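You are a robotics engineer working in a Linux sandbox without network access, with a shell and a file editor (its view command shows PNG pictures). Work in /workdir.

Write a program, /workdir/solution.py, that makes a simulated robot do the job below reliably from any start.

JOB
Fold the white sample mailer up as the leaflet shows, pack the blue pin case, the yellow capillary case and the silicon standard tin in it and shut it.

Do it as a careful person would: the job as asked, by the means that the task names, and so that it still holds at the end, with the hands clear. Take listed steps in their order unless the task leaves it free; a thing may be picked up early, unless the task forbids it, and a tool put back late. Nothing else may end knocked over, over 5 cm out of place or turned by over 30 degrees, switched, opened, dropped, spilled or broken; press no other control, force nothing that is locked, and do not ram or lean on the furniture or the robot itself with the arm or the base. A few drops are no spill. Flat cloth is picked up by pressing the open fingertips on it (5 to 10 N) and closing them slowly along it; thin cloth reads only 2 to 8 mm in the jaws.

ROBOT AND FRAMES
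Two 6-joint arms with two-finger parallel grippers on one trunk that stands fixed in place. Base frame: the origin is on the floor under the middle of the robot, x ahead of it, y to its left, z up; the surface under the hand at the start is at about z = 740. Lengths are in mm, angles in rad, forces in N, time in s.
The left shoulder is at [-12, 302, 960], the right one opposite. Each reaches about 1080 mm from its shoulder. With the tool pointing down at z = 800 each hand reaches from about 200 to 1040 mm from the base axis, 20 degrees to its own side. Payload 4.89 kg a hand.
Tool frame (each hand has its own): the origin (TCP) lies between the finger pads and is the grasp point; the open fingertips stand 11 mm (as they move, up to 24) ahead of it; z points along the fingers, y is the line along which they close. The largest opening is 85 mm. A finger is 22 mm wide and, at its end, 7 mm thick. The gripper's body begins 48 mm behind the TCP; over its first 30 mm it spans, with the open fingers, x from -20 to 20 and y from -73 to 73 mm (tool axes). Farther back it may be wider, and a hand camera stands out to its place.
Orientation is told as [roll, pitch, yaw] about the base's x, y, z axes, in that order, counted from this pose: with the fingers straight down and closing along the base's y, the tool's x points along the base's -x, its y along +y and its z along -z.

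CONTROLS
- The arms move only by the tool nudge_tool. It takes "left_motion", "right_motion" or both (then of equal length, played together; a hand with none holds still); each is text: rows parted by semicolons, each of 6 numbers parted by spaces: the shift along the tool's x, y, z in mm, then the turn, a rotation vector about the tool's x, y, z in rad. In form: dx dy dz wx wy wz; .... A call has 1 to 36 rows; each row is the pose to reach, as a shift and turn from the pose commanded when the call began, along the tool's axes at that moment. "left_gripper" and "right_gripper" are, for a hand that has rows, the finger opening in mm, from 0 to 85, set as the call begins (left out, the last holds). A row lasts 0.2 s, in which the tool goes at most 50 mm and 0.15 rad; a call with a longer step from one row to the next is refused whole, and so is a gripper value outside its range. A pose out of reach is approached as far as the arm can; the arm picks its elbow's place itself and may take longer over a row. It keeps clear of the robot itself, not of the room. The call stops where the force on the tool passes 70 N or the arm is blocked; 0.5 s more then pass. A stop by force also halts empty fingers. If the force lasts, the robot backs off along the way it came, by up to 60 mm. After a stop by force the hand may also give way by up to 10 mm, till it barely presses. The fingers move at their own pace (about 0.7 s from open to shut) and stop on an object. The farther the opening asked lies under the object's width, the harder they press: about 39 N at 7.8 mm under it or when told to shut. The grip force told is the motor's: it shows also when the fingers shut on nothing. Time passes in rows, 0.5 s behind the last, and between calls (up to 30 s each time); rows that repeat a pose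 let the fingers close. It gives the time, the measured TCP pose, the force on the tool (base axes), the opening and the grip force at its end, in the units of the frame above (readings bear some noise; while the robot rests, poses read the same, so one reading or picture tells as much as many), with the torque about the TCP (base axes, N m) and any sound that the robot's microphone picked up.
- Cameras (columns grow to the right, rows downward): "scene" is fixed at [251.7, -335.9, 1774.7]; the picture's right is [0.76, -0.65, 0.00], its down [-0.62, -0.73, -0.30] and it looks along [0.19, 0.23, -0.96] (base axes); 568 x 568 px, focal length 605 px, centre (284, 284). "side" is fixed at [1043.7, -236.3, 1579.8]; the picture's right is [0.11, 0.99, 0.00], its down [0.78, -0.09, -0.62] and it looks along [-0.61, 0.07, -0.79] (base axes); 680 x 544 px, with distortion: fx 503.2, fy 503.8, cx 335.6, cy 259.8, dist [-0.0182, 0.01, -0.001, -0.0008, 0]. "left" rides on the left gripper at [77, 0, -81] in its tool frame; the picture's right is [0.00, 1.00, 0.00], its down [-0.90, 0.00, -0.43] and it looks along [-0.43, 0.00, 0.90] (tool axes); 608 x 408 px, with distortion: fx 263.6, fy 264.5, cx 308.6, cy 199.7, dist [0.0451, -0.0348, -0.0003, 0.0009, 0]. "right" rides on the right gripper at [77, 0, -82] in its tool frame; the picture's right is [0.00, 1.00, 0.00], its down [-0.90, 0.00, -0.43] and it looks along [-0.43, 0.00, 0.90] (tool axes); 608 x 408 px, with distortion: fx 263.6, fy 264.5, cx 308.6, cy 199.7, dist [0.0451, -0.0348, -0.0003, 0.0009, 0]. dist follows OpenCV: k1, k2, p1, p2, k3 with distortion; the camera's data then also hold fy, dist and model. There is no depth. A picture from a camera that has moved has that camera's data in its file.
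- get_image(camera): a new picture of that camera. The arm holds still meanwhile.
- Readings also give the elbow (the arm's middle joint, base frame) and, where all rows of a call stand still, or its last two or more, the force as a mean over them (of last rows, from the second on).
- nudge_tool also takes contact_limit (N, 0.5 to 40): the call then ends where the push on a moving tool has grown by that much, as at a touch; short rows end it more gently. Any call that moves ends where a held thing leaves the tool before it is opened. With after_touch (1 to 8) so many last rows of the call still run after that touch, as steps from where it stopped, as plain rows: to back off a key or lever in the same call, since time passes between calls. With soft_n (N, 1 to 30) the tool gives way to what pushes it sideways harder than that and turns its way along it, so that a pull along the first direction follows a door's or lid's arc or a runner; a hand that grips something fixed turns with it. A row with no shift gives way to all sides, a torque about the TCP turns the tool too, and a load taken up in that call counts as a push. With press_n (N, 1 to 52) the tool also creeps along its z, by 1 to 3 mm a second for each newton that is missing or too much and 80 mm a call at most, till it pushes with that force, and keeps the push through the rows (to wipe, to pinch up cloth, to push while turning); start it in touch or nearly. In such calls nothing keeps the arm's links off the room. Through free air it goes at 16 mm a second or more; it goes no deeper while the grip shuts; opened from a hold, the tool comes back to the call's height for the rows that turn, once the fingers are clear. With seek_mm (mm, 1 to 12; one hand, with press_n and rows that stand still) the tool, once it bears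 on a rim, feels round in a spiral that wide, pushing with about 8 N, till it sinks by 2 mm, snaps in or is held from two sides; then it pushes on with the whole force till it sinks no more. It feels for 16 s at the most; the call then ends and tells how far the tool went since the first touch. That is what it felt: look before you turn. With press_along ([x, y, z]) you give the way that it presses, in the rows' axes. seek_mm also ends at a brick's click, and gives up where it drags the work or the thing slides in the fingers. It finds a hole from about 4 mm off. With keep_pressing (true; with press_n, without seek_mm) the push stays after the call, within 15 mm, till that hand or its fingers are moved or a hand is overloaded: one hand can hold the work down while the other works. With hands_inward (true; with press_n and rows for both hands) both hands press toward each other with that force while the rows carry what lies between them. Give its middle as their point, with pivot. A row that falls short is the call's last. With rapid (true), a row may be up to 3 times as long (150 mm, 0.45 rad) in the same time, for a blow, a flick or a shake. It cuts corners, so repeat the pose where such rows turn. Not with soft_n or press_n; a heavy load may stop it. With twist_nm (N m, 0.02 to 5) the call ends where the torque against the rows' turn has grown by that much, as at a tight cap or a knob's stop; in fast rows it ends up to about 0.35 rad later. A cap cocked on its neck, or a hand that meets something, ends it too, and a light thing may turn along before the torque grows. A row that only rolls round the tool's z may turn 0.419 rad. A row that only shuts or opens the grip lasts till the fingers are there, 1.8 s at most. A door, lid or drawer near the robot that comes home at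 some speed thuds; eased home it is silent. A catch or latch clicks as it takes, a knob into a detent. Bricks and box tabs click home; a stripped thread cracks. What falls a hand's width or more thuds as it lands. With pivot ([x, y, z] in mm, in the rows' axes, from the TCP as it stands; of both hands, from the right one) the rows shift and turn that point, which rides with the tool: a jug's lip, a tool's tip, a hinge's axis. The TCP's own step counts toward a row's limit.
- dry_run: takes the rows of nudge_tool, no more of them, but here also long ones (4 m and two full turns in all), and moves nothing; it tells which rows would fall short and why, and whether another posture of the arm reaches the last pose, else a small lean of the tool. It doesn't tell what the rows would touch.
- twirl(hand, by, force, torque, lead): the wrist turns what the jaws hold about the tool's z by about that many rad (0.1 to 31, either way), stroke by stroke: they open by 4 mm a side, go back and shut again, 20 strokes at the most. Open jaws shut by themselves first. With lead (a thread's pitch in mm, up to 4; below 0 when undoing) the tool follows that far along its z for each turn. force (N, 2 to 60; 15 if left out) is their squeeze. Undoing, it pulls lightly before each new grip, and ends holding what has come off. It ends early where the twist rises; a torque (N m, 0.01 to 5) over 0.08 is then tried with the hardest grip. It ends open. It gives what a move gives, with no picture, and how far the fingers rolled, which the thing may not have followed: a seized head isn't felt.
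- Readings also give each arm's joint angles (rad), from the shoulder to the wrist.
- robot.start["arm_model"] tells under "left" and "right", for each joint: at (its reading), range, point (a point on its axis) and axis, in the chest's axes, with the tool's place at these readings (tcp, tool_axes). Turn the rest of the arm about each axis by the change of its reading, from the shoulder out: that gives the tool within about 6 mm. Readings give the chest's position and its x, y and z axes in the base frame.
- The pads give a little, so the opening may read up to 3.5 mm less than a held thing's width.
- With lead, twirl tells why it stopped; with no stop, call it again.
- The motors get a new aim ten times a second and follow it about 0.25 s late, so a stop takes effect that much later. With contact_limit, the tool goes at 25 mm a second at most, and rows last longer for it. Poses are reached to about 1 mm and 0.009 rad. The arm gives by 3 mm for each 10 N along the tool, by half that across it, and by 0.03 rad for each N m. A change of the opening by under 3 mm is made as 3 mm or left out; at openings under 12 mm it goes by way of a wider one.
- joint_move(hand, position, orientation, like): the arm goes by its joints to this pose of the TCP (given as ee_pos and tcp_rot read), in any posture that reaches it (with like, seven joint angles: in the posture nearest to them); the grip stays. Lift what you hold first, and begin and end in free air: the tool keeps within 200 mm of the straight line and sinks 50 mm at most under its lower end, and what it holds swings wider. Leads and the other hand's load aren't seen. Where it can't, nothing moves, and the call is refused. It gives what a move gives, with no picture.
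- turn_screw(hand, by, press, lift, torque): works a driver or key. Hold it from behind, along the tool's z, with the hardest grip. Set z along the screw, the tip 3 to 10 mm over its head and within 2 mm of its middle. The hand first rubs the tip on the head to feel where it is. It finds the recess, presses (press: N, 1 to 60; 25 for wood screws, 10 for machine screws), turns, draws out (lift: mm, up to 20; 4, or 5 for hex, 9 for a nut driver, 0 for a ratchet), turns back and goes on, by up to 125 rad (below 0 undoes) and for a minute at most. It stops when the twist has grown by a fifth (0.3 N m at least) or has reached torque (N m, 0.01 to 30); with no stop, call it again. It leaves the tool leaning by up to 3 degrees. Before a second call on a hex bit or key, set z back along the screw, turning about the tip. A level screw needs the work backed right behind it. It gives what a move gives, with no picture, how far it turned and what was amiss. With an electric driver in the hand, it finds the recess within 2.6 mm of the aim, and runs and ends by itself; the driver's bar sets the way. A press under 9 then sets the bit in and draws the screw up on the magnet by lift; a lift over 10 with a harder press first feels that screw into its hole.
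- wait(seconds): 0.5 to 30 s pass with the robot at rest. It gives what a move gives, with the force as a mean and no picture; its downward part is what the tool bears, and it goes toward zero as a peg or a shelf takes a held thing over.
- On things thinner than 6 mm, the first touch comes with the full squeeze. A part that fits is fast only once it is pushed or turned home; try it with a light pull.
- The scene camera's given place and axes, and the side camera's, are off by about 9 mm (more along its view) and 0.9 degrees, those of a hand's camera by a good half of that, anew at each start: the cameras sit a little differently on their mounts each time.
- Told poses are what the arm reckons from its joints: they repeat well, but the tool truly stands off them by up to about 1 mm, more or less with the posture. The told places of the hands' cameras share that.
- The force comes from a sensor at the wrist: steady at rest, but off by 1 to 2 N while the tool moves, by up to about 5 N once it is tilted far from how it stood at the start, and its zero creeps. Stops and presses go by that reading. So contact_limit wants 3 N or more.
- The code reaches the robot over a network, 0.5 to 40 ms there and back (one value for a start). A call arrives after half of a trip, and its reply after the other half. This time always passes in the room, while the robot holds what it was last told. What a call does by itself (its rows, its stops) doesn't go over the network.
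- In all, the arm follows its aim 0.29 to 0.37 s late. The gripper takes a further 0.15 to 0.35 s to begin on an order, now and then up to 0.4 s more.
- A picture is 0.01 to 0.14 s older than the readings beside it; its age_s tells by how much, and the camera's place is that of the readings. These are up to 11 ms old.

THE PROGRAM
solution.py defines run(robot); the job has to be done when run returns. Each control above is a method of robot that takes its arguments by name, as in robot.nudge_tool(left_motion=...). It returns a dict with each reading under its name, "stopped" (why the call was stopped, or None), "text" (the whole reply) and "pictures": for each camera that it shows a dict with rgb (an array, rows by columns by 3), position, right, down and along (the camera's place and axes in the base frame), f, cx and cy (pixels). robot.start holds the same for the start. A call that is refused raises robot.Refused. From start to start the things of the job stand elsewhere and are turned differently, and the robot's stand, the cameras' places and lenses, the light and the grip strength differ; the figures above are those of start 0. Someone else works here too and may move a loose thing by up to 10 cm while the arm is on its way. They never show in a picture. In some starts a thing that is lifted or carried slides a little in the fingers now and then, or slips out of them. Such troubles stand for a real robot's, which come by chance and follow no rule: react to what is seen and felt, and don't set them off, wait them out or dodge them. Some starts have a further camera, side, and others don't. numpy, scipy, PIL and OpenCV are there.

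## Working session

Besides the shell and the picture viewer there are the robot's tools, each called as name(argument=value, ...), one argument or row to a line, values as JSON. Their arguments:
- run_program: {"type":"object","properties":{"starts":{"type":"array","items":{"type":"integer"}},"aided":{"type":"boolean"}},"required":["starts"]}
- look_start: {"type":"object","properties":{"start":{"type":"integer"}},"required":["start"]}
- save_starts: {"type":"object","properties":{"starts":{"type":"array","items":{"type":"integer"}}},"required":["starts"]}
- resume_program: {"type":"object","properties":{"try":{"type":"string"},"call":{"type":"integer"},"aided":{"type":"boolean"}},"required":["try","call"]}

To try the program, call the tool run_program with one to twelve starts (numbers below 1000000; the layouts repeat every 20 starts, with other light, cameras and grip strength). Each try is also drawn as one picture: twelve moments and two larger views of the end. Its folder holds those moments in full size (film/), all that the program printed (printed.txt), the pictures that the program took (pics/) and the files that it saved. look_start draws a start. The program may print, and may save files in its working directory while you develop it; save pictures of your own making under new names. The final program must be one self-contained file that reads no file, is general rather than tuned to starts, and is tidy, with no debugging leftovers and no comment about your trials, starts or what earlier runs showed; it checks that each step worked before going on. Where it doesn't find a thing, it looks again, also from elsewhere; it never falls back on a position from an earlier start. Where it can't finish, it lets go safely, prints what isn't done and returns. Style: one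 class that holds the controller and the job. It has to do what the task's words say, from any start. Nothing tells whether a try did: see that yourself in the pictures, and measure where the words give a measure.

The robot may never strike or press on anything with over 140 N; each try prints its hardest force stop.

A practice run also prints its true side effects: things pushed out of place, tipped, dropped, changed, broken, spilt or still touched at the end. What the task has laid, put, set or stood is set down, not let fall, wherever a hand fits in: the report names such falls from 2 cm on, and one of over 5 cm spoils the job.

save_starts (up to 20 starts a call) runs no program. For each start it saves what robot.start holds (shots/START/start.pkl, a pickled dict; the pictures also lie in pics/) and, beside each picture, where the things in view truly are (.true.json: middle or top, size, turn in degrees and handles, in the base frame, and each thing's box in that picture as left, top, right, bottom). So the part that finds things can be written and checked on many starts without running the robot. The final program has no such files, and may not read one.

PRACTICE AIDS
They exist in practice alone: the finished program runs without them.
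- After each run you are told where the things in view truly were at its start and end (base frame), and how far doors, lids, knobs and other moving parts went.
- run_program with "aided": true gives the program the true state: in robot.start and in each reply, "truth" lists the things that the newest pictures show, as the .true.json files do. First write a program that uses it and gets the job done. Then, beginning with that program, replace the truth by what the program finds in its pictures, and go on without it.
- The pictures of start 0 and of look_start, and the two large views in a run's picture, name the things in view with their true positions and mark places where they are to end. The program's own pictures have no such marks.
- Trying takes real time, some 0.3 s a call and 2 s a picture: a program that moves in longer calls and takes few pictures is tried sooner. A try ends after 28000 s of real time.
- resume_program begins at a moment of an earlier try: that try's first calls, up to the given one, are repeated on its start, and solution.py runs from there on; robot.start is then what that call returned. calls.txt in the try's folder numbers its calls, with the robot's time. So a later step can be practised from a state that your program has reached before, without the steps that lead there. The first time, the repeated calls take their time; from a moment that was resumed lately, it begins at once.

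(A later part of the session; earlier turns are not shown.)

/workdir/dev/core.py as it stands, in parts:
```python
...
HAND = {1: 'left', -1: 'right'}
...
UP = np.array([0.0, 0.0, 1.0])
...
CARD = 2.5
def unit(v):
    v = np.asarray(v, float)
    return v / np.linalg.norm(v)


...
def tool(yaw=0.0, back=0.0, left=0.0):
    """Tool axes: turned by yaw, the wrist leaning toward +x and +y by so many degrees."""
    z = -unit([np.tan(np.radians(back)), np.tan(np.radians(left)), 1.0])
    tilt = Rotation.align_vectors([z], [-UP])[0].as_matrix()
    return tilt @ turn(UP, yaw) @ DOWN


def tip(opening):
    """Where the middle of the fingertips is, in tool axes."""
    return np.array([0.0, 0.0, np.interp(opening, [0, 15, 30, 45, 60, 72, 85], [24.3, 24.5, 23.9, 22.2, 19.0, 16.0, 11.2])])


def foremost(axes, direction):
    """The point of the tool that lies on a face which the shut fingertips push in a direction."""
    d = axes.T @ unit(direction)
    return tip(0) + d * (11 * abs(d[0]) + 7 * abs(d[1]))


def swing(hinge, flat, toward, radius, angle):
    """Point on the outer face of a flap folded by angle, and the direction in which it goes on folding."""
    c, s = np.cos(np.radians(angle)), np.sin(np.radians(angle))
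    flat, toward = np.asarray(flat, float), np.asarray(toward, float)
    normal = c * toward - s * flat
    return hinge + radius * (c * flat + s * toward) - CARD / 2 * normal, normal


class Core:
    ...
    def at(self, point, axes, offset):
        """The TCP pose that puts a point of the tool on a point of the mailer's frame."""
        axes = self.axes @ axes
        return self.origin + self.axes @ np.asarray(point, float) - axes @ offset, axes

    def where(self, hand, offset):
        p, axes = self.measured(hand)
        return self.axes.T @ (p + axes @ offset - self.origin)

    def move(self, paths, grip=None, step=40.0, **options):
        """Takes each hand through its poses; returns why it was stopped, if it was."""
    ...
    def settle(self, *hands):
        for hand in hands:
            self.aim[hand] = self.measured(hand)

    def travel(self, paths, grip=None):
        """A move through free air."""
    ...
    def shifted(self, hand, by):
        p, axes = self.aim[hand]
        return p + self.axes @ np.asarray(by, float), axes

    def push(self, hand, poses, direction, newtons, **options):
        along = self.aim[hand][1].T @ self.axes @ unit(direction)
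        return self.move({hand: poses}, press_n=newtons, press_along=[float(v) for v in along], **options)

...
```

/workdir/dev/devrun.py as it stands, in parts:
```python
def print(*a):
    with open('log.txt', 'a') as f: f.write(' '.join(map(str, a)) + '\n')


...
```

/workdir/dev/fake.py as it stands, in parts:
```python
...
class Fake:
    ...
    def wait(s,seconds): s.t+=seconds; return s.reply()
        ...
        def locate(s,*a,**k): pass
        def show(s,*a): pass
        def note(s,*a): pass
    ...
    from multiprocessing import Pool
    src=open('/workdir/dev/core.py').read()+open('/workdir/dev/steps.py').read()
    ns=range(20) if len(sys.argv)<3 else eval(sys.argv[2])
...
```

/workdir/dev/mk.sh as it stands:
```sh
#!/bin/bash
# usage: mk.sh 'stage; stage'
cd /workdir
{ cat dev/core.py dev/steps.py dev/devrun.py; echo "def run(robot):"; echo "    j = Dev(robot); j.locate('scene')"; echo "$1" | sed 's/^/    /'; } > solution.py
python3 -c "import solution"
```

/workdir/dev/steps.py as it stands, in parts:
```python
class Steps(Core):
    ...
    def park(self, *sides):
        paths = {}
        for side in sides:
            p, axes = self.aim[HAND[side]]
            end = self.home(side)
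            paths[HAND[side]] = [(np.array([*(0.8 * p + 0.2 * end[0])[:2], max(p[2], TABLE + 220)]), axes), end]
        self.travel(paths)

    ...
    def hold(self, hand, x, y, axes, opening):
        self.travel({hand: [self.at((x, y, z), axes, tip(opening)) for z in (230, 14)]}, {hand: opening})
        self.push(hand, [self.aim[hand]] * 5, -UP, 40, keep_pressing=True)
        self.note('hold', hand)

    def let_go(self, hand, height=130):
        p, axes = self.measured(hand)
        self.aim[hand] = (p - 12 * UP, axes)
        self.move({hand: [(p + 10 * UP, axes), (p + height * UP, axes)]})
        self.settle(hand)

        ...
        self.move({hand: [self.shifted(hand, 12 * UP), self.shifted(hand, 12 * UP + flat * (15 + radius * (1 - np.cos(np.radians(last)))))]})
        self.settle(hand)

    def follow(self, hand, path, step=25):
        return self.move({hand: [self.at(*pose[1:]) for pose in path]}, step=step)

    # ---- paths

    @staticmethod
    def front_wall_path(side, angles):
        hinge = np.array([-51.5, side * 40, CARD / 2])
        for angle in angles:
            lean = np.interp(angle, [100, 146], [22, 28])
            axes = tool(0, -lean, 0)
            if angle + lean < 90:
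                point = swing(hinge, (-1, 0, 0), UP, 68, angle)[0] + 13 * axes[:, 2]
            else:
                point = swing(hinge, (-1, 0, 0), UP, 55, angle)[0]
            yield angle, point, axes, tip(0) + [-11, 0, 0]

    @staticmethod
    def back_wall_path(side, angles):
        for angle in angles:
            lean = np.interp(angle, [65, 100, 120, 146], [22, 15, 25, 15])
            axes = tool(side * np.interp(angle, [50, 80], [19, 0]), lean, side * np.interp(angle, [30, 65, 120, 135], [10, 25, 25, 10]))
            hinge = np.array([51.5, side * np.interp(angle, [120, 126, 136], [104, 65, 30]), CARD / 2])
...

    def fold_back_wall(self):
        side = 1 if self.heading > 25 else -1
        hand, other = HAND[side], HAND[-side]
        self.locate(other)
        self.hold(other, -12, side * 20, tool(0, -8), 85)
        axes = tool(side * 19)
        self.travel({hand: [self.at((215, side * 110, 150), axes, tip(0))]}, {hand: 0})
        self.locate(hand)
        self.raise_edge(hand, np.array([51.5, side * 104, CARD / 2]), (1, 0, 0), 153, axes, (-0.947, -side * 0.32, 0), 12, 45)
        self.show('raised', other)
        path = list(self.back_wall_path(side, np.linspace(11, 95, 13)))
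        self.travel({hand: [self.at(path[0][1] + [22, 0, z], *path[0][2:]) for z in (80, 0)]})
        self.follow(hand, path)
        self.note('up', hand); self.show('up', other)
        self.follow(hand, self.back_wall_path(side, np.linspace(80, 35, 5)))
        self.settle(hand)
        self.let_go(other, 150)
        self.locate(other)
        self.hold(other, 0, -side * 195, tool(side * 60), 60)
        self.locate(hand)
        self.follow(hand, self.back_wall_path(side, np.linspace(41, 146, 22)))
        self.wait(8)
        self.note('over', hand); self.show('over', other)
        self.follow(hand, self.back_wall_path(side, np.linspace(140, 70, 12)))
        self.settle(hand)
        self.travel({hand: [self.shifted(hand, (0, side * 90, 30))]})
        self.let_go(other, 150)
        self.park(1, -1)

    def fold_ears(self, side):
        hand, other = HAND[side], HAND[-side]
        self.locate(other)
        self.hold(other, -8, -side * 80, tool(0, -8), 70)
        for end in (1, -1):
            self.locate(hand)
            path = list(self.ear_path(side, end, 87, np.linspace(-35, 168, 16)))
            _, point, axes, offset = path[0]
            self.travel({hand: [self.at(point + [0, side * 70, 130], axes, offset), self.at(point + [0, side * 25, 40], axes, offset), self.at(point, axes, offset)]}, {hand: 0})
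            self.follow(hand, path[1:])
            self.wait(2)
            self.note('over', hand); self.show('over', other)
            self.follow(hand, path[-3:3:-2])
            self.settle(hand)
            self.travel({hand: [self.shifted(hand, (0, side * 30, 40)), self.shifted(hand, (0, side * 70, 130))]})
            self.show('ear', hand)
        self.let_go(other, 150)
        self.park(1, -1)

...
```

View /workdir/runs/018_start12/film.png

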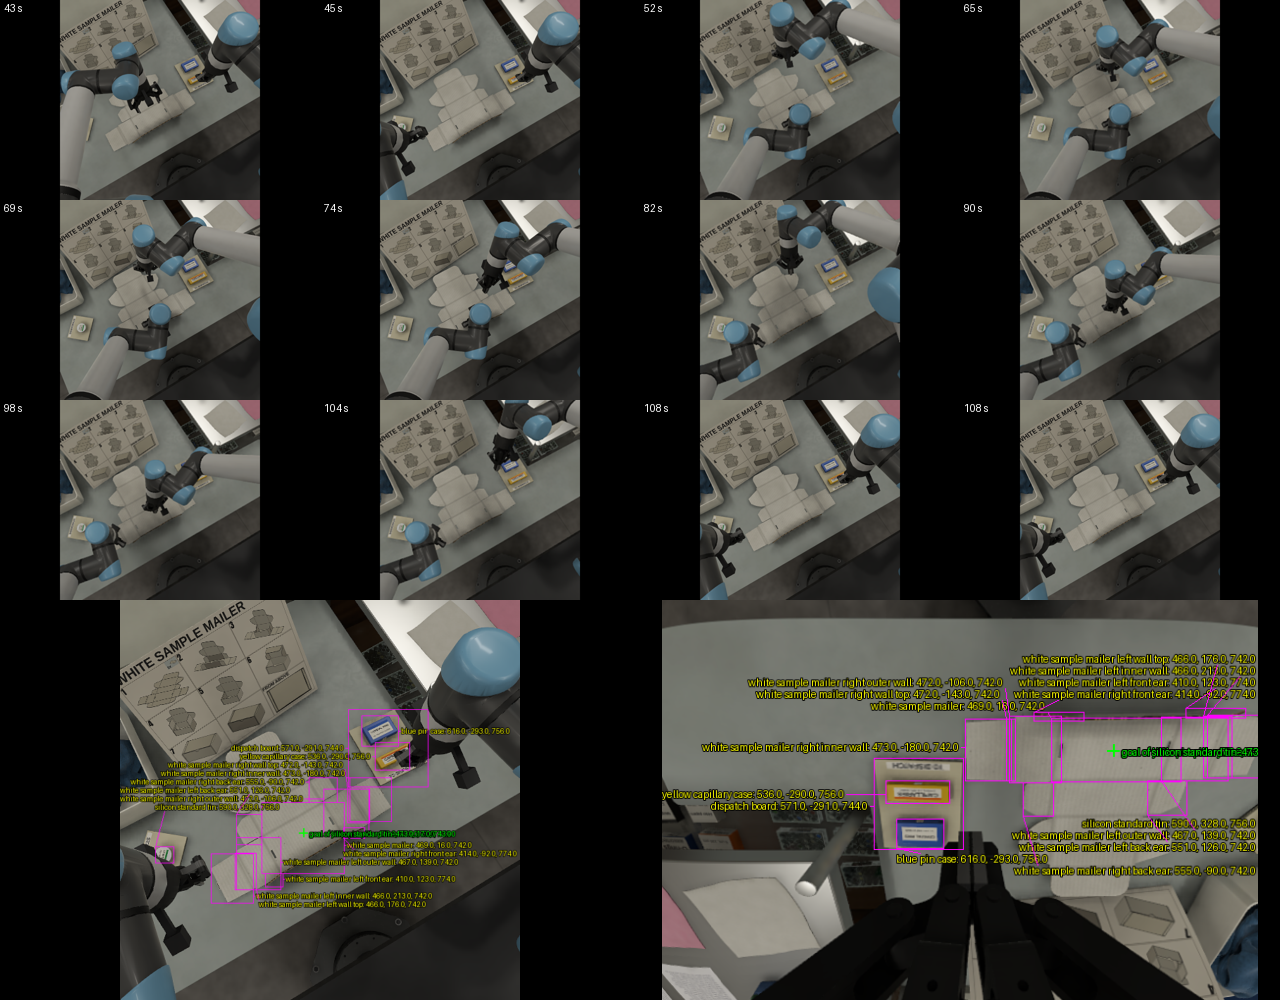

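```bash
cd /workdir; cat runs/016_start12/log.txt 2>/dev/null| head -20; cat runs/016_start12/printed.txt | head -30; for r in 008 009 010 011 012; do echo == $r; head -c 1500 runs/${r}_start12/printed.txt; done
```

```text
loc t=0 [466.0, 17.0, 741.0] -90.0  
   hold l F [-9.9  4.1 39.6] w 85.6
loc t=8 [466.0, 17.0, 741.0] -89.0  
   touch r F [0.2 0.3 0.5] w 0.0 [-126.  -40.    0.]
   edge r F [-14.9  -2.5   2.8] w 0.0 [-114.2  -40.3   -0.2]
   arc r F [-14.8  -1.4  -0.1] w 0.0 61.6 8.1
   arc r F [-15.1  -2.1   4. ] w 0.0 62.3 29.5
   arc r F [-9.7 -2.6  7.7] w 0.0 64.1 56.1
   arc r F [-4.6 -3.3  8.5] w 0.0 66.6 81.6
loc t=22 [472.0, 16.0, 741.0] -89.0  Frow=36
   over r F [-4.   2.   7.1] w 0.0
 over t=36 [472.0, 16.0, 741.0] -89.0  Frow=143 lFroEar=-19 rFroEar=-19
loc t=45 [470.0, 17.0, 741.0] -89.0  lFroEar=-7 rFroEar=-7
   hold l F [-4.5  6.2 37.5] w 85.6
loc t=53 [470.0, 17.0, 741.0] -89.0  Frow=84 lFroEar=-7 rFroEar=-7
   touch r F [1.  0.2 2.2] w 0.0 [ 2.107e+02 -1.063e+02  2.000e-01]
   edge r F [ 9.6 -2.7  0.2] w 0.0 [ 203.3 -104.5    1.1]
   arc r F [ 6.8 -2.6 -0.5] w 0.0 151.3 10.0
   arc r F [ 1.2 -0.   0. ] w 0.0 147.6 28.5
   arc r F [0.5 0.2 0.4] w 0.0 133.3 52.6
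== 008
r p [330.2, -20.7, 766.7] F [1.0, 0.8, 0.0] T [-0.11, 0.11, 0.05] w 0.0
l p [471.8, 27.1, 758.2] F [-0.1, -0.5, 3.2] T [0.05, -0.21, -0.01] w 85.1
l p [471.7, 27.2, 757.6] F [-5.8, 1.9, 23.9] T [0.12, -0.27, -0.04] w 85.6
r p [329.9, -20.7, 766.9] F [0.9, 0.8, 0.1] T [-0.09, 0.11, 0.03] w 0.0 l p [471.7, 27.1, 757.6] F [-5.2, 1.9, 23.8] T [0.12, -0.21, -0.03] w 85.6
r p [341.5, -20.5, 767.1] F [0.3, -0.1, -0.3] T [0.03, 0.04, 0.01] w 0.0 l p [472.2, 26.6, 757.5] F [-4.5, 0.7, 23.3] T [0.17, -0.35, -0.01] w 85.6
r p [344.5, -21.1, 767.2] F [-3.8, -2.0, 0.7] T [-0.14, 0.19, -0.02] w 0.0 l p [473.5, 26.7, 757.4] F [-0.5, -0.1, 23.8] T [0.24, -0.33, 0.04] w 86.0
r p [344.5, -21.0, 767.2] F [-3.7, -1.7, 0.5] T [-0.16, 0.2, -0.01] w 0.0 l p [473.5, 26.7, 757.4] F [-0.7, -0.1, 23.5] T [0.24, -0.33, 0.04] w 86.0
10 r p [345.9, -20.8, 778.7] F [-4.1, -1.8, -1.7] T [-0.04, 0.2, -0.01] w 0.0 l p [473.6, 26.7, 757.4] F [-0.9, 0.0, 23.7] T [0.24, -0.37, 0.03] w 86.0
  [469.0, 17.0, 741.0] -89.0 0 {'front wall': 9.3} n 11
20 r p [349.1, -20.6, 790.6] F [0.5, 0.3, 0.0] T [-0.04, 0.04, 0.0] w 0.0 l p [473.6, 26.7, 757.4] F [-0.8, 0.0, 23.8] T [0.21, -0.34, 0.02] w 86.0
  [469.0, 17.0, 741.0] -89.0 0 {} n 11
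30 r p [350.6, -20.5, 800.1] F [0.8, 1.2, -0.5] T [-0.13, 0.09, 0.01] w 0.0 l p [473.6, 26.7, 757.4] F [-0.5, -0.2, 23.9] T [0.24, -0.3, 0.0] w 86.0
  [469.0, 17.0, 741.0] -89.0 0 {} n 11
50 r p [361.2, -21.1, 815.9] F [0.5, 1.9, 0.3] T [-0.25, 0.06, -0.05] w 0.0 l p [473.6, 26.7, 757.4] == 009
r p [331.1, -11.9, 765.9] F [0.8, 0.5, -0.1] T [-0.06, 0.1, 0.02] w 0.0
l p [472.0, 7.0, 758.1] F [-0.3, -1.0, 2.8] T [0.11, -0.19, -0.03] w 85.1
l p [471.8, 6.9, 757.6] F [-9.4, 3.3, 34.5] T [0.16, -0.32, -0.05] w 85.6
r p [330.6, -11.8, 766.1] F [0.8, 0.8, 0.1] T [-0.11, 0.1, 0.01] w 0.0 l p [471.8, 6.9, 757.6] F [-9.0, 3.1, 33.8] T [0.2, -0.23, -0.08] w 85.6
r p [344.6, -12.4, 766.3] F [-8.5, -1.1, 0.9] T [-0.05, 0.32, -0.05] w 0.0 l p [473.8, 6.1, 757.3] F [-4.0, 0.8, 33.4] T [0.3, -0.28, -0.03] w 86.0
10 r p [346.8, -12.7, 777.1] F [-7.3, -0.4, -1.0] T [-0.03, 0.24, -0.08] w 0.0 l p [474.6, 6.0, 757.3] F [-1.7, 0.5, 33.1] T [0.31, -0.39, -0.01] w 86.0
  [470.0, 17.0, 741.0] -89.0 0 {'front wall': 9.0} n 11
Traceback (most recent call last):
  File "solution.py", line 84, in run
    a=np.radians(a0+5); p,R=b.meas('right'); b.sync('right')
                            ~~~~~~^^^^^^^^^
  File "solution.py", line 14, in meas
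    def meas(s,h): return np.array(s.last[h+'_ee_pos'],float), rpy2R(s.last[h+'_tcp_rot'])
                                   ~~~~~~^^^^^^^^^^^^^
KeyError: 'right_ee_pos'
== 010
r p [331.0, -12.0, 765.9] F [0.9, 0.5, 0.0] T [-0.05, 0.11, 0.03] w 0.0
l p [471.7, 7.0, 758.3] F [-0.5, -1.6, 2.9] T [0.17, -0.24, -0.08] w 85.1
l p [471.5, 6.7, 757.6] F [-8.6, 2.8, 34.3] T [0.24, -0.22, -0.1] w 85.6
r p [330.5, -11.9, 766.1] F [0.8, 0.7, 0.1] T [-0.08, 0.09, 0.02] w 0.0 l p [471.5, 6.7, 757.6] F [-9.1, 3.0, 34.4] T [0.21, -0.29, -0.07] w 85.6
r p [345.1, -12.3, 766.2] F [-7.1, -0.5, 0.9] T [-0.12, 0.26, -0.05] w 0.0 l p [473.7, 5.7, 757.2] F [-2.9, 0.1, 32.9] T [0.35, -0.34, -0.04] w 86.0
10 r p [346.6, -12.2, 777.2] F [-8.5, 0.2, -0.8] T [-0.06, 0.21, -0.08] w 0.0 l p [474.0, 5.8, 757.2] F [-2.0, 0.2, 32.0] T [0.33, -0.32, 0.02] w 86.0
 t=16 [469.0, 17.0, 741.0] -89.0 0 {'front wall': 9.4} n 11
20 r p [350.0, -12.3, 788.2] F [-9.2, -0.8, -0.7] T [-0.06, 0.27, -0.06] w 0.0 l p [474.2, 5.7, 757.1] F [-1.5, 1.1, 33.8] T [0.37, -0.33, 0.01] w 86.0
 t=17 [469.0, 17.0, 741.0] -89.0 0 {'front wall': 18.9} n 11
30 r p [353.7, -12.4, 798.7] F [-11.0, -2.1, 2.4] T [-0.14, 0.22, -0.1] w 0.0 l p [474.6, 5.7, 757.1] F [-0.4, 0.4, 33.5] T [0.43, -0.31, 0.02] w 86.0
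 t=19 [470.0, 17.0, 741.0] -89.0 0 {'front wall': 29.3} n 11
40 r p [359.5, -12.4, 808.6] F [-8.2, -1.2, 2.9] T [-0.16, 0.26, -0.08] w 0.0 l p [474.7, 5.6, 757.1] F [-0.3, 0.6, 33.8] T [0.4, -0.32, 0.02] w 86.0
 t=20 [470.0, 17.0, 741.0] -89.0 0 {'front wall': 40.4} n 11
50 r p [366.5, -11.9, 816.9] F [-7.3, -0.7, 5.1] T [-0.33, 0.22, -0.09] w 0.0 l p [474.7, 5.6, 757.1] F [-0.5, 0.5, 33.8] T [0.43, -0.37, 0== 011
97 0 r p [404.0, -3.6, 816.7] F [-7.8, -1.7, 15.0] T [-0.38, -0.09, -0.1] w 0.0
 t=41 [496.0, 17.0, 741.0] -88.0 0 {'front wall': 67.3} n 11
r p [354.6, -4.9, 783.1] F [0.7, 1.5, 0.5] T [-0.17, 0.09, -0.04] w 0.0
  back t=45 [497.0, 17.0, 741.0] -88.0 0 {'front wall': 47.5} n 11
97 20 r p [403.6, -3.6, 816.5] F [-7.1, -2.1, 15.3] T [-0.33, 0.0, -0.09] w 0.0
r p [403.7, -3.5, 816.3] F [-6.8, -1.6, 14.8] T [-0.32, -0.03, -0.12] w 0.0
 t=70 [497.0, 17.0, 741.0] -88.0 0 {'front wall': 66.5} n 11
r p [354.6, -4.9, 783.3] F [0.2, 2.1, 0.4] T [-0.25, 0.03, -0.09] w 0.0
  back t=74 [497.0, 17.0, 741.0] -88.0 0 {'front wall': 47.5} n 11
110 0 r p [415.6, -3.7, 819.9] F [-8.2, -3.1, 30.2] T [-0.36, -0.26, -0.12] w 0.0
 t=78 [497.0, 17.0, 741.0] -88.0 0 {'front wall': 77.9} n 11
r p [354.6, -5.0, 783.5] F [1.0, 1.9, 0.5] T [-0.21, 0.14, -0.09] w 0.0
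  back t=82 [497.0, 17.0, 741.0] -88.0 0 {'front wall': 47.5} n 11
125 0 r p [428.5, -3.5, 802.1] F [-1.5, 2.1, 1.5] T [-0.19, 0.14, -0.02] w 0.0
 t=86 [497.0, 17.0, 741.0] -88.0 0 {'front wall': 91.7} n 11
r p [354.8, -5.1, 783.6] F [1.4, 1.7, 0.4] T [-0.21, 0.15, -0.08] w 0.0
  back t=90 [497.0, 17.0, 741.0] -88.0 0 {'front wall': 48.8} n 11
125 0 r p [429.0, -3.2, 802.5] F [-1.2, 3.0, 2.1] T [-0.24, 0.24, -0.05] w 0.0
 t=94 [498.0, 17.0, 741.0] -88.0 0 {'front wall': 92.1} n 11
r p [354.8, -5.0, 783.7] F [0.9, 2.0, 0.8] T [-0.25, 0.11, -0.09] w 0.0
  back t=98 [498.0, 17.0, 741.0] -88.0 0 {'front wall': 49.8} n 11
140 0 r p [439.0, -3.4, == 012
140 0 r p [491.4, -3.8, 794.4] F [-3.6, 0.4, 4.8] T [-0.15, 0.09, 0.0] w 0.0
 t=158 [522.0, 18.0, 741.0] -87.0 0 {'front wall': 137.3, 'left front ear': -4.7, 'right front ear': -4.7} n 11
  back t=161 [522.0, 18.0, 741.0] -87.0 0 {'front wall': 76.8, 'left front ear': -1.0, 'right front ear': -1.0} n 11
140 10 r p [491.3, -3.2, 794.5] F [-3.4, 1.1, 5.2] T [-0.21, 0.11, -0.06] w 0.0
 t=174 [522.0, 17.0, 741.0] -87.0 0 {'front wall': 137.3, 'left front ear': -5.0, 'right front ear': -5.0} n 11
  back t=177 [522.0, 17.0, 741.0] -87.0 0 {'front wall': 80.2, 'left front ear': -1.0, 'right front ear': -1.0} n 11
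140 20 r p [491.3, -3.6, 794.2] F [-4.2, 1.5, 3.8] T [-0.18, 0.12, -0.04] w 0.0
 t=200 [523.0, 17.0, 741.0] -87.0 0 {'front wall': 137.3, 'left front ear': -5.0, 'right front ear': -5.0} n 11
  back t=203 [523.0, 17.0, 741.0] -87.0 0 {'front wall': 80.3, 'left front ear': -1.0, 'right front ear': -1.0} n 11
140 30 r p [491.7, -3.6, 794.2] F [-2.3, 1.9, 5.5] T [-0.2, 0.17, -0.02] w 0.0
 t=236 [523.0, 17.0, 741.0] -87.0 0 {'front wall': 137.1, 'left front ear': -4.7, 'right front ear': -4.7} n 11
  back t=239 [523.0, 17.0, 741.0] -87.0 0 {'front wall': 80.3, 'left front ear': -1.1, 'right front ear': -1.1} n 11
140 60 r p [491.9, -3.2, 794.3] F [-1.7, 2.2, 5.2] T [-0.24, 0.17, -0.06] w 0.0
 t=303 [524.0, 17.0, 741.0] -87.0 0 {'front wall': 136.4, 'left front ear': -3.6, 'right front ear': -3.6} n 11
  back t=305 [524.0, 17.0, 741.0] -87.0 0 {'front wall': 80.3, 'left front e
```

```bash
cd /workdir; python3 - <<'E'
s=open('dev/steps.py').read()
a=s.index("    @staticmethod\n    def back_wall_path"); b=s.index("    @staticmethod\n    def ear_path")
s=s[:a]+'''    @staticmethod
    def back_wall_path(side, angles):
        for angle in angles:
            lean = np.interp(angle, [65, 100, 120, 146], [22, 15, 25, 15])
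            axes = tool(side * np.interp(angle, [30, 60], [19, 0]), lean, side * np.interp(angle, [10, 55, 120, 135], [0, 25, 25, 10]))
            hinge = np.array([51.5, side * np.interp(angle, [30, 60, 120, 126, 136], [104, 98, 98, 65, 30]), CARD / 2])
            radius = np.interp(angle, [4, 25, 60, 95, 120, 126, 136], [144, 134, 128, 124, 116, 106, 57])
            yield angle, swing(hinge, (1, 0, 0), UP, radius, angle)[0], axes, tip(0) + [11, 0, 0]

'''+s[b:]
s=s.replace("""np.array([51.5, side * 104, CARD / 2]), (1, 0, 0), 153, axes, (-0.947, -side * 0.32, 0), 12, 45)""","""np.array([119.5, side * 104, CARD / 2]), (1, 0, 0), 84, axes, (-0.947, -side * 0.32, 0), 14, 42)""")
s=s.replace("self.back_wall_path(side, np.linspace(11, 95, 13))","self.back_wall_path(side, np.linspace(4.2, 100, 20))")
s=s.replace("self.follow(hand, self.back_wall_path(side, np.linspace(80, 35, 5)))","self.follow(hand, self.back_wall_path(side, np.linspace(85, 40, 5)))")
s=s.replace("np.linspace(41, 146, 22)","np.linspace(46, 146, 21)")
open('dev/steps.py','w').write(s)
E
cd dev; python3 fake.py "j.park(1,-1); j.fold_back_wall()"; cd ..
dev/mk.sh "j.fold_back_wall()
j.show('end','left','right')"
```

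```text
0(-32) t=58 
1(11) t=57 
2(16) t=57 fold_back_wall() stand 18 r@22
3(1) t=57 
4(-8) t=57 
5(0) t=56 
6(4) t=57 
7(14) t=57 
8(-7) t=57 
9(7) t=57 
10(17) t=57 
11(4) t=57 
12(0) t=56 
13(-50) t=59 fold_back_wall() laundry  4 l@54
14(2) t=56 
15(32) t=58 
16(18) t=57 fold_back_wall() stand 16 r@22
17(-23) t=58 
18(-29) t=58 
19(-27) t=57 
```

resume_program(
  try="016_start12",
  call=25,
  aided=true,
)

```text
start 12: the program ran to its end; ended at 106 s after 37 calls; force stops 0; side effects: none; picture: runs/019_start12/film.png
truly, at the start (base frame, mm): white sample mailer middle [466.0, 17.0, 741.0], turned -90.0 degrees; blue pin case middle [616.0, -293.0, 756.0], turned -92.0 degrees; white sample mailer inside top [470.0, 17.0, 743.0], turned -90.0 degrees; yellow capillary case middle [536.0, -290.0, 756.0], turned -92.0 degrees; silicon standard tin middle [590.0, 328.0, 756.0], turned 141.0 degrees; dispatch board middle [571.0, -291.0, 744.0], turned -92.0 degrees; lint-free cloth middle [716.0, -548.0, 851.0], its own corners [[811.0, -612.0, 851.0], [781.0, -458.0, 852.0], [626.0, -486.0, 853.0], [657.0, -640.0, 851.0]], 100% lying open; white sample mailer left lid wing middle [634.0, 120.0, 741.0], turned to 0.0 degrees (shut 90.0, open 0.0); white sample mailer left back ear middle [549.0, 125.0, 741.0], turned to 0.0 degrees (shut 90.0, open 0.0); standards board middle [597.0, 336.0, 744.0], turned 141.0 degrees; white sample mailer right inner wall middle [468.0, -179.0, 741.0], turned to -0.0 degrees (shut 90.0, open 0.0); white sample mailer left inner wall middle [464.0, 213.0, 741.0], turned to -0.0 degrees (shut 90.0, open 0.0); white sample mailer left wall top middle [465.0, 177.0, 741.0], turned to -0.0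 degrees (shut 90.0, open 0.0); white sample mailer left outer wall middle [465.0, 139.0, 741.0], turned to -0.0 degrees (shut 90.0, open 0.0); white sample mailer right wall top middle [468.0, -143.0, 741.0], turned to -0.0 degrees (shut 90.0, open 0.0); white sample mailer lid middle [636.0, 18.0, 741.0], turned to -0.0 degrees (shut 90.0, open 0.0)
truly, at the end (base frame, mm): white sample mailer middle [470.0, 16.0, 742.0], turned -89.0 degrees; blue pin case middle [616.0, -293.0, 756.0], turned -92.0 degrees; white sample mailer inside top [474.0, 16.0, 743.0], turned -89.0 degrees; yellow capillary case middle [536.0, -290.0, 756.0], turned -92.0 degrees; silicon standard tin middle [590.0, 328.0, 756.0], turned 141.0 degrees; white sample mailer left lid wing middle [517.0, 119.0, 858.0], turned to 0.0 degrees (shut 90.0, open 0.0); white sample mailer right lid wing middle [520.0, -85.0, 858.0], turned to 2.7 degrees (shut 90.0, open 0.0); white sample mailer tuck flap middle [506.0, 17.0, 938.0], turned to -0.8 degrees (shut 90.0, open 0.0); white sample mailer right front ear middle [412.0, -93.0, 773.0], turned to -7.0 degrees (shut 90.0, open 0.0); white sample mailer left front ear middle [407.0, 122.0, 773.0], turned to -7.0 degrees (shut 90.0, open 0.0); white sample mailer lid middle [519.0, 17.0, 859.0], turned to 14.2 degrees (shut 90.0, open 0.0); white sample mailer left inner wall middle [465.0, 212.0, 742.0], turned to 0.4 degrees (shut 90.0, open 0.0); white sample mailer left back ear middle [522.0, 125.0, 774.0], turned to -1.1 degrees (shut 90.0, open 0.0); white sample mailer right inner wall middle [474.0, -180.0, 742.0], turned to -0.0 degrees (shut 90.0, open 0.0); white sample mailer right back ear middle [527.0, -90.0, 774.0], turned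 to -1.1 degrees (shut 90.0, open 0.0); white sample mailer left wall top middle [466.0, 176.0, 742.0], turned to -0.4 degrees (shut 90.0, open 0.0)
truly, parts that move: white sample mailer left lid wing turns from 90 (shut) to 0 (open) degrees: 0 at the start, 0 to 0 on the way, 0 at the end; white sample mailer left back ear turns from 90 (shut) to 0 (open) degrees: 0 at the start, -15 to 0 on the way, -1.1 at the end; white sample mailer right inner wall turns from 90 (shut) to 0 (open) degrees: -0 at the start, -0 to -0 on the way, -0 at the end; white sample mailer left inner wall turns from 90 (shut) to 0 (open) degrees: -0 at the start, -0 to 0.5 on the way, 0.4 at the end; white sample mailer left wall top turns from 90 (shut) to 0 (open) degrees: -0 at the start, -0.4 to -0 on the way, -0.4 at the end; white sample mailer left outer wall turns from 90 (shut) to 0 (open) degrees: -0 at the start, -0 to -0 on the way, 0 at the end; white sample mailer right wall top turns from 90 (shut) to 0 (open) degrees: -0 at the start, -0 to -0 on the way, -0 at the end; white sample mailer lid turns from 90 (shut) to 0 (open) degrees: -0 at the start, -0 to 37.9 on the way, 14.2 at the end
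```

```bash
cd /workdir; cat runs/$(ls runs | tail -1)/log.txt
```

```text
loc t=45 [470.0, 17.0, 741.0] -89.0  lFroEar=-7 rFroEar=-7
loc t=45 [470.0, 17.0, 741.0] -89.0  lFroEar=-7 rFroEar=-7
   hold l F [-5.9  3.4 37.2] w 86.0
loc t=53 [470.0, 17.0, 741.0] -89.0  Frow=84 lFroEar=-7 rFroEar=-7
   touch r F [0.9 0.1 2.2] w 0.0 [ 209.6 -106.3    0.2]
   edge r F [11.7 -4.3  3.3] w 0.0 [ 203.5 -104.6    0.2]
   arc r F [12.5 -4.8  0. ] w 0.0 83.8 4.7
   arc r F [13.9 -2.9  1. ] w 0.0 84.5 15.7
   arc r F [14.5 -1.4  3.5] w 0.0 85.8 28.7
   arc r F [11.5 -3.8  6.1] w 0.0 83.8 42.4
 raised t=66 [470.0, 17.0, 741.0] -89.0  Frow=84 lFroEar=-7 Lid=10 rFroEar=-7
   up r F [ 3.9 -0.8  2.5] w 0.0
 up t=73 [470.0, 16.0, 741.0] -89.0  Bacw=84 Frow=84 lFroEar=-7 Lid=29 rFroEar=-7 rLidWin=15 TucFla=-2
loc t=77 [470.0, 16.0, 741.0] -89.0  Bacw=35 Frow=84 lFroEar=-7 Lid=15 rFroEar=-7 rLidWin=3
   hold l F [-6.5  6.4 37.1] w 63.2
loc t=83 [470.0, 16.0, 742.0] -89.0  Bacw=35 lFroEar=-7 Lid=15 rLidWin=3
   over r F [ 4.5 -3.1  7.3] w 0.0
 over t=97 [470.0, 16.0, 741.0] -89.0  Bacw=143 Frow=80 lBacEar=-15 lFroEar=-7 Lid=10 rBacEar=-15 rLidWin=2
 end t=106 [470.0, 16.0, 742.0] -89.0  lFroEar=-7 Lid=14 rFroEar=-7 rLidWin=3
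```

```bash
cd /workdir; python3 - <<'E'
s=open('dev/steps.py').read()
a=s.index("    def follow(self")
s=s[:a]+'''    def carry_edge(self, hand, hinge, flat, radius, axes, facing, newtons, last):
        """Lifts a flap that lies flat, by the friction of a fingertip pressed against its side."""
        flat, facing = np.asarray(flat, float), unit(facing)
        corner = foremost(axes, facing) + foremost(axes, -flat) - tip(0)
        start = hinge + flat * radius - facing * 6
        self.travel({hand: [self.at([*start[:2], z], axes, corner) for z in (60, 5)]}, {hand: 0})
        self.move({hand: [self.at([*start[:2], -5], axes, corner)]}, step=2, contact_limit=4)
        self.note('touch', hand, self.where(hand, corner))
        self.push(hand, [self.aim[hand]] * 18, facing - 0.12 * UP, newtons)
        self.note('edge', hand, self.where(hand, corner))
        for a0, a1, rows in ((0, 12, 12), (12, 40, 14), (40, last, 14)):
            arc = [swing(hinge, flat, UP, radius, a)[0] for a in np.linspace(a0, a1, rows + 1)]
            self.push(hand, [self.shifted(hand, q - arc[0]) for q in arc[1:]], facing, newtons)
            self.note('arc', hand, self.where(hand, corner)); self.show('arc')
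        self.move({hand: [self.shifted(hand, -facing * 20)]}, step=5)
        self.settle(hand)

'''+s[a:]
a=s.index("    def fold_back_wall"); b=s.index("    def fold_ears")
s=s[:a]+'''    def fold_back_wall(self):
        side = 1 if self.heading > 25 else -1
        hand, other = HAND[side], HAND[-side]
        self.locate(other)
        self.hold(other, 0, side * 0, tool(0, -8), 85)
        axes = tool(side * -90)
        self.travel({hand: [self.at((235, side * 110, 150), axes, tip(0))]}, {hand: 0})
        self.locate(hand)
        self.carry_edge(hand, np.array([51.5, side * 72, CARD / 2]), (1, 0, 0), 180, axes, (0, -side, 0), 6.5, 78)
        self.show('raised', other)
        path = list(self.back_wall_path(side, np.linspace(25, 146, 25)))
        self.travel({hand: [self.shifted(hand, (40, side * 90, 20)), self.at(path[0][1] + [35, side * 20, 70], *path[0][2:]), self.at(path[0][1] + [25, 0, 0], *path[0][2:])]})
        self.let_go(other, 150)
        self.locate(other)
        self.hold(other, 0, -side * 195, tool(side * 60), 60)
        self.locate(hand)
        self.follow(hand, self.back_wall_path(side, np.linspace(25, 146, 25)))
        self.wait(8)
        self.note('over', hand); self.show('over', other)
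        self.follow(hand, self.back_wall_path(side, np.linspace(140, 70, 12)))
        self.settle(hand)
        self.travel({hand: [self.shifted(hand, (0, side * 90, 30))]})
        self.let_go(other, 150)
        self.park(1, -1)

'''+s[b:]
open('dev/steps.py','w').write(s)
E
cd dev; python3 - <<'E'
exec(open('core.py').read())
for side in (1,-1): print(side, np.round(tool(side*-90)[:,0],2))
E
python3 fake.py "j.park(1,-1); j.fold_back_wall()"; cd ..
dev/mk.sh "j.fold_back_wall()
j.show('end','left','right')"
```

```text
1 [-0.  1.  0.]
-1 [-0. -1.  0.]
0(-32) t=60 
1(11) t=60 fold_back_wall() stand 18 r@12
2(16) t=60 fold_back_wall() stand 14 r@12
3(1) t=61 
4(-8) t=60 
5(0) t=60 
6(4) t=60 
7(14) t=60 
8(-7) t=60 
9(7) t=60 
10(17) t=60 
11(4) t=60 
12(0) t=60 
13(-50) t=60 fold_back_wall() laundry  4 l@55
14(2) t=59 
15(32) t=60 
16(18) t=61 fold_back_wall() stand 13 r@12
17(-23) t=60 
18(-29) t=60 
19(-27) t=60 
```

resume_program(
  try="016_start12",
  call=25,
  aided=true,
)

```text
start 12: the program ran to its end; ended at 109 s after 35 calls; force stops 0; side effects: none; picture: runs/020_start12/film.png
truly, at the start (base frame, mm): white sample mailer middle [466.0, 17.0, 741.0], turned -90.0 degrees; blue pin case middle [616.0, -293.0, 756.0], turned -92.0 degrees; white sample mailer inside top [470.0, 17.0, 743.0], turned -90.0 degrees; yellow capillary case middle [536.0, -290.0, 756.0], turned -92.0 degrees; silicon standard tin middle [590.0, 328.0, 756.0], turned 141.0 degrees; dispatch board middle [571.0, -291.0, 744.0], turned -92.0 degrees; lint-free cloth middle [716.0, -548.0, 851.0], its own corners [[811.0, -612.0, 851.0], [781.0, -458.0, 852.0], [626.0, -486.0, 853.0], [657.0, -640.0, 851.0]], 100% lying open; white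 sample mailer left lid wing middle [634.0, 120.0, 741.0], turned to 0.0 degrees (shut 90.0, open 0.0); white sample mailer left back ear middle [549.0, 125.0, 741.0], turned to 0.0 degrees (shut 90.0, open 0.0); standards board middle [597.0, 336.0, 744.0], turned 141.0 degrees; white sample mailer right inner wall middle [468.0, -179.0, 741.0], turned to -0.0 degrees (shut 90.0, open 0.0); white sample mailer left inner wall middle [464.0, 213.0, 741.0], turned to -0.0 degrees (shut 90.0, open 0.0); white sample mailer left wall top middle [465.0, 177.0, 741.0], turned to -0.0 degrees (shut 90.0, open 0.0); white sample mailer left outer wall middle [465.0, 139.0, 741.0], turned to -0.0 degrees (shut 90.0, open 0.0); white sample mailer right wall top middle [468.0, -143.0, 741.0], turned to -0.0 degrees (shut 90.0, open 0.0); white sample mailer lid middle [636.0, 18.0, 741.0], turned to -0.0 degrees (shut 90.0, open 0.0)
truly, at the end (base frame, mm): white sample mailer middle [473.0, 17.0, 760.0], turned -88.0 degrees; blue pin case middle [616.0, -293.0, 756.0], turned -92.0 degrees; white sample mailer inside top [477.0, 17.0, 760.0], turned -88.0 degrees; yellow capillary case middle [536.0, -290.0, 756.0], turned -92.0 degrees; silicon standard tin middle [590.0, 328.0, 756.0], turned 141.0 degrees; white sample mailer right front ear middle [434.0, -92.0, 810.0], turned to -7.0 degrees (shut 90.0, open 0.0); white sample mailer left front ear middle [427.0, 123.0, 810.0], turned to -7.0 degrees (shut 90.0, open 0.0); white sample mailer left inner wall middle [467.0, 213.0, 760.0], turned to 0.3 degrees (shut 90.0, open 0.0); white sample mailer right inner wall middle [480.0, -179.0, 760.0], turned to -0.0 degrees (shut 90.0, open 0.0); white sample mailer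 left wall top middle [468.0, 177.0, 760.0], turned to -0.3 degrees (shut 90.0, open 0.0); white sample mailer right wall top middle [479.0, -143.0, 760.0], turned to -0.0 degrees (shut 90.0, open 0.0); white sample mailer left outer wall middle [469.0, 139.0, 760.0], turned to 0.1 degrees (shut 90.0, open 0.0); white sample mailer right outer wall middle [477.0, -105.0, 760.0], turned to -0.0 degrees (shut 90.0, open 0.0); white sample mailer front wall middle [433.0, 16.0, 810.0], turned to 84.5 degrees (shut 90.0, open 0.0); dispatch board middle [571.0, -291.0, 744.0], turned -92.0 degrees; white sample mailer left back ear middle [550.0, 127.0, 742.0], turned to 0.0 degrees (shut 90.0, open 0.0)
truly, parts that move: white sample mailer left lid wing turns from 90 (shut) to 0 (open) degrees: 0 at the start, 0 to 0 on the way, 0 at the end; white sample mailer left back ear turns from 90 (shut) to 0 (open) degrees: 0 at the start, 0 to 0 on the way, 0 at the end; white sample mailer right inner wall turns from 90 (shut) to 0 (open) degrees: -0 at the start, -0 to -0 on the way, -0 at the end; white sample mailer left inner wall turns from 90 (shut) to 0 (open) degrees: -0 at the start, -0.5 to 0.4 on the way, 0.3 at the end; white sample mailer left wall top turns from 90 (shut) to 0 (open) degrees: -0 at the start, -0.4 to -0 on the way, -0.3 at the end; white sample mailer left outer wall turns from 90 (shut) to 0 (open) degrees: -0 at the start, -0.1 to 0.3 on the way, 0.1 at the end; white sample mailer right wall top turns from 90 (shut) to 0 (open) degrees: -0 at the start, -0 to -0 on the way, -0 at the end; white sample mailer lid turns from 90 (shut) to 0 (open) degrees: -0 at the start, -1 to 10.8 on the way, -1 at the end
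```

```bash
cd /workdir; grep -c carry_edge solution.py; cat runs/$(ls runs | tail -1)/log.txt
```

```text
2
loc t=45 [470.0, 17.0, 741.0] -89.0  lFroEar=-7 rFroEar=-7
loc t=45 [470.0, 17.0, 741.0] -89.0  lFroEar=-7 rFroEar=-7
   hold l F [-3.6  5.3 36.1] w 85.6
loc t=53 [470.0, 17.0, 741.0] -89.0  Frow=84 lFroEar=-7 rFroEar=-7
   touch r F [1.7 0.4 2.1] w 0.0 [231.  -77.8   0.2]
   edge r F [-0.  -6.6  4.4] w 0.0 [232.2 -70.8   0.1]
   arc r F [ 1.1 -5.5 -0.9] w 0.0 [228.3 -69.9  35.4]
 arc t=64 [470.0, 17.0, 741.0] -88.0  Bacw=8 Frow=84 lFroEar=-7 Lid=5 rFroEar=-7
   arc r F [ 2.4 -7.4 -0.6] w 0.0 [191.5 -68.7 114.2]
 arc t=67 [471.0, 17.0, 741.0] -88.0  Bacw=32 Frow=84 lFroEar=-7 Lid=11 rFroEar=-7
   arc r F [ 2.3 -6.   1.8] w 0.0 [ 92.  -70.3 176.5]
 arc t=71 [471.0, 17.0, 741.0] -88.0  Bacw=68 Frow=84 lFroEar=-7 Lid=11 rFroEar=-7
 raised t=72 [471.0, 17.0, 741.0] -88.0  Bacw=20 Frow=84 lFroEar=-7 rFroEar=-7
loc t=78 [474.0, 17.0, 760.0] -88.0 21 Bacw=21 Frow=84 lFroEar=-7 rFroEar=-7
   hold l F [-4.8  4.1 37.2] w 62.8
loc t=84 [470.0, 17.0, 742.0] -88.0  Bacw=21 lFroEar=-7
   over r F [ 0.6 -0.8  0.2] w 0.0
 over t=99 [470.0, 17.0, 742.0] -88.0  Bacw=19 Frow=84 lFroEar=-7 rFroEar=-7
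 end t=109 [473.0, 17.0, 760.0] -88.0 20 Frow=84 lFroEar=-7 rFroEar=-7
```

```bash
cd /workdir; python3 - <<'E'
s=open('dev/steps.py').read()
s=s.replace("""        for a0, a1, rows in ((0, 12, 12), (12, 40, 14), (40, last, 14)):""","""        for a0, a1, rows in ((0, 12, 10), (12, last, 26), (last, last * 0.55, 10)):""")
s=s.replace("self.hold(other, 0, side * 0, tool(0, -8), 85)","self.hold(other, -10, -side * 18, tool(0, -12), 85)")
s=s.replace("axes, (0, -side, 0), 6.5, 78)","axes, (0, -side, 0), 6.5, 100)")
s=s.replace("np.linspace(25, 146, 25)","np.linspace(28, 146, 25)")
s=s.replace("self.hold(other, -8, -side * 80, tool(0, -8), 70)","self.hold(other, -8, -side * 75, tool(0, -8), 85)")
open('dev/steps.py','w').write(s)
E
cd dev; python3 fake.py "j.park(1,-1); j.fold_back_wall(); j.fold_ears(-1); j.fold_ears(1)"; cd ..
dev/mk.sh "j.fold_back_wall()
j.show('end','left','right')
j.fold_ears(-1)
j.fold_ears(1)
j.show('end','left','right')"
```

```text
0(-32) t=132 fold_ears(-1) joint 5 r2@77
1(11) t=131 fold_back_wall() stand 18 r@11
2(16) t=131 fold_back_wall() stand 14 r@12
3(1) t=132 fold_ears(-1) joint 6 r2@84
4(-8) t=132 
5(0) t=131 
6(4) t=131 
7(14) t=131 fold_ears(-1) joint 7 r2@84
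8(-7) t=131 fold_ears(-1) joint 9 r2@92
9(7) t=132 
10(17) t=131 fold_ears(1) joint 6 l2@127
11(4) t=131 fold_ears(1) joint 10 l2@127
12(0) t=131 
13(-50) t=134 fold_back_wall() laundry  4 l@57 | fold_ears(-1) joint 7 r2@80 | fold_ears(-1) arms 16 w2w3@84 | fold_ears(-1) armhand 12 @84 | fold_ears(1) laundry  -20 l@108
14(2) t=131 
15(32) t=132 fold_ears(1) joint 4 l2@115
16(18) t=132 fold_back_wall() stand 13 r@12 | fold_ears(1) joint 7 l2@113
17(-23) t=132 fold_ears(1) laundry  -8 l@105
18(-29) t=132 fold_ears(-1) joint 8 r2@81 | fold_ears(1) laundry  -11 l@105
19(-27) t=132 fold_ears(1) joint 5 l2@120
```

resume_program(
  try="016_start12",
  call=25,
  aided=true,
)

```text
start 12: the program ran to its end; ended at 186 s after 88 calls; force stops 0; side effects: none; picture: runs/021_start12/film.png
truly, at the start (base frame, mm): white sample mailer middle [466.0, 17.0, 741.0], turned -90.0 degrees; blue pin case middle [616.0, -293.0, 756.0], turned -92.0 degrees; white sample mailer inside top [470.0, 17.0, 743.0], turned -90.0 degrees; yellow capillary case middle [536.0, -290.0, 756.0], turned -92.0 degrees; silicon standard tin middle [590.0, 328.0, 756.0], turned 141.0 degrees; dispatch board middle [571.0, -291.0, 744.0], turned -92.0 degrees; lint-free cloth middle [716.0, -548.0, 851.0], its own corners [[811.0, -612.0, 851.0], [781.0, -458.0, 852.0], [626.0, -486.0, 853.0], [657.0, -640.0, 851.0]], 100% lying open; white sample mailer left lid wing middle [634.0, 120.0, 741.0], turned to 0.0 degrees (shut 90.0, open 0.0); white sample mailer left back ear middle [549.0, 125.0, 741.0], turned to 0.0 degrees (shut 90.0, open 0.0); standards board middle [597.0, 336.0, 744.0], turned 141.0 degrees; white sample mailer right inner wall middle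 [468.0, -179.0, 741.0], turned to -0.0 degrees (shut 90.0, open 0.0); white sample mailer left inner wall middle [464.0, 213.0, 741.0], turned to -0.0 degrees (shut 90.0, open 0.0); white sample mailer left wall top middle [465.0, 177.0, 741.0], turned to -0.0 degrees (shut 90.0, open 0.0); white sample mailer left outer wall middle [465.0, 139.0, 741.0], turned to -0.0 degrees (shut 90.0, open 0.0); white sample mailer right wall top middle [468.0, -143.0, 741.0], turned to -0.0 degrees (shut 90.0, open 0.0); white sample mailer lid middle [636.0, 18.0, 741.0], turned to -0.0 degrees (shut 90.0, open 0.0)
truly, at the end (base frame, mm): white sample mailer middle [470.0, 27.0, 741.0], turned -86.0 degrees; blue pin case middle [616.0, -293.0, 756.0], turned -92.0 degrees; white sample mailer inside top [474.0, 27.0, 743.0], turned -86.0 degrees; yellow capillary case middle [536.0, -290.0, 756.0], turned -92.0 degrees; silicon standard tin middle [590.0, 328.0, 756.0], turned 141.0 degrees; white sample mailer left lid wing middle [528.0, 124.0, 859.0], turned to 48.6 degrees (shut 90.0, open 0.0); white sample mailer right lid wing middle [550.0, -68.0, 857.0], turned to 22.0 degrees (shut 90.0, open 0.0); white sample mailer tuck flap middle [572.0, 34.0, 933.0], turned to 1.0 degrees (shut 90.0, open 0.0); white sample mailer right front ear middle [444.0, -63.0, 776.0], turned to 83.8 degrees (shut 90.0, open 0.0); white sample mailer left inner wall middle [456.0, 222.0, 742.0], turned to 0.4 degrees (shut 90.0, open 0.0); white sample mailer left back ear middle [502.0, 114.0, 779.0], turned to 90.8 degrees (shut 90.0, open 0.0); white sample mailer left front ear middle [432.0, 106.0, 776.0], turned to 96.7 degrees (shut 90.0, open 0.0); white sample mailer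 right inner wall middle [483.0, -169.0, 742.0], turned to 0.0 degrees (shut 90.0, open 0.0); white sample mailer right back ear middle [515.0, -62.0, 779.0], turned to 72.6 degrees (shut 90.0, open 0.0); white sample mailer lid middle [552.0, 32.0, 855.0], turned to 0.9 degrees (shut 90.0, open 0.0); white sample mailer left wall top middle [459.0, 186.0, 742.0], turned to 0.4 degrees (shut 90.0, open 0.0)
truly, parts that move: white sample mailer left lid wing turns from 90 (shut) to 0 (open) degrees: 0 at the start, 0 to 93.3 on the way, 48.6 at the end; white sample mailer left back ear turns from 90 (shut) to 0 (open) degrees: 0 at the start, -14.7 to 161.9 on the way, 90.8 at the end; white sample mailer right inner wall turns from 90 (shut) to 0 (open) degrees: -0 at the start, -0 to -0 on the way, 0 at the end; white sample mailer left inner wall turns from 90 (shut) to 0 (open) degrees: -0 at the start, -0 to 0.5 on the way, 0.4 at the end; white sample mailer left wall top turns from 90 (shut) to 0 (open) degrees: -0 at the start, -0.4 to 0.4 on the way, 0.4 at the end; white sample mailer left outer wall turns from 90 (shut) to 0 (open) degrees: -0 at the start, -0.1 to 0.7 on the way, 0 at the end; white sample mailer right wall top turns from 90 (shut) to 0 (open) degrees: -0 at the start, -0 to 0.3 on the way, 0.3 at the end; white sample mailer lid turns from 90 (shut) to 0 (open) degrees: -0 at the start, -0 to 9.4 on the way, 0.9 at the end
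```

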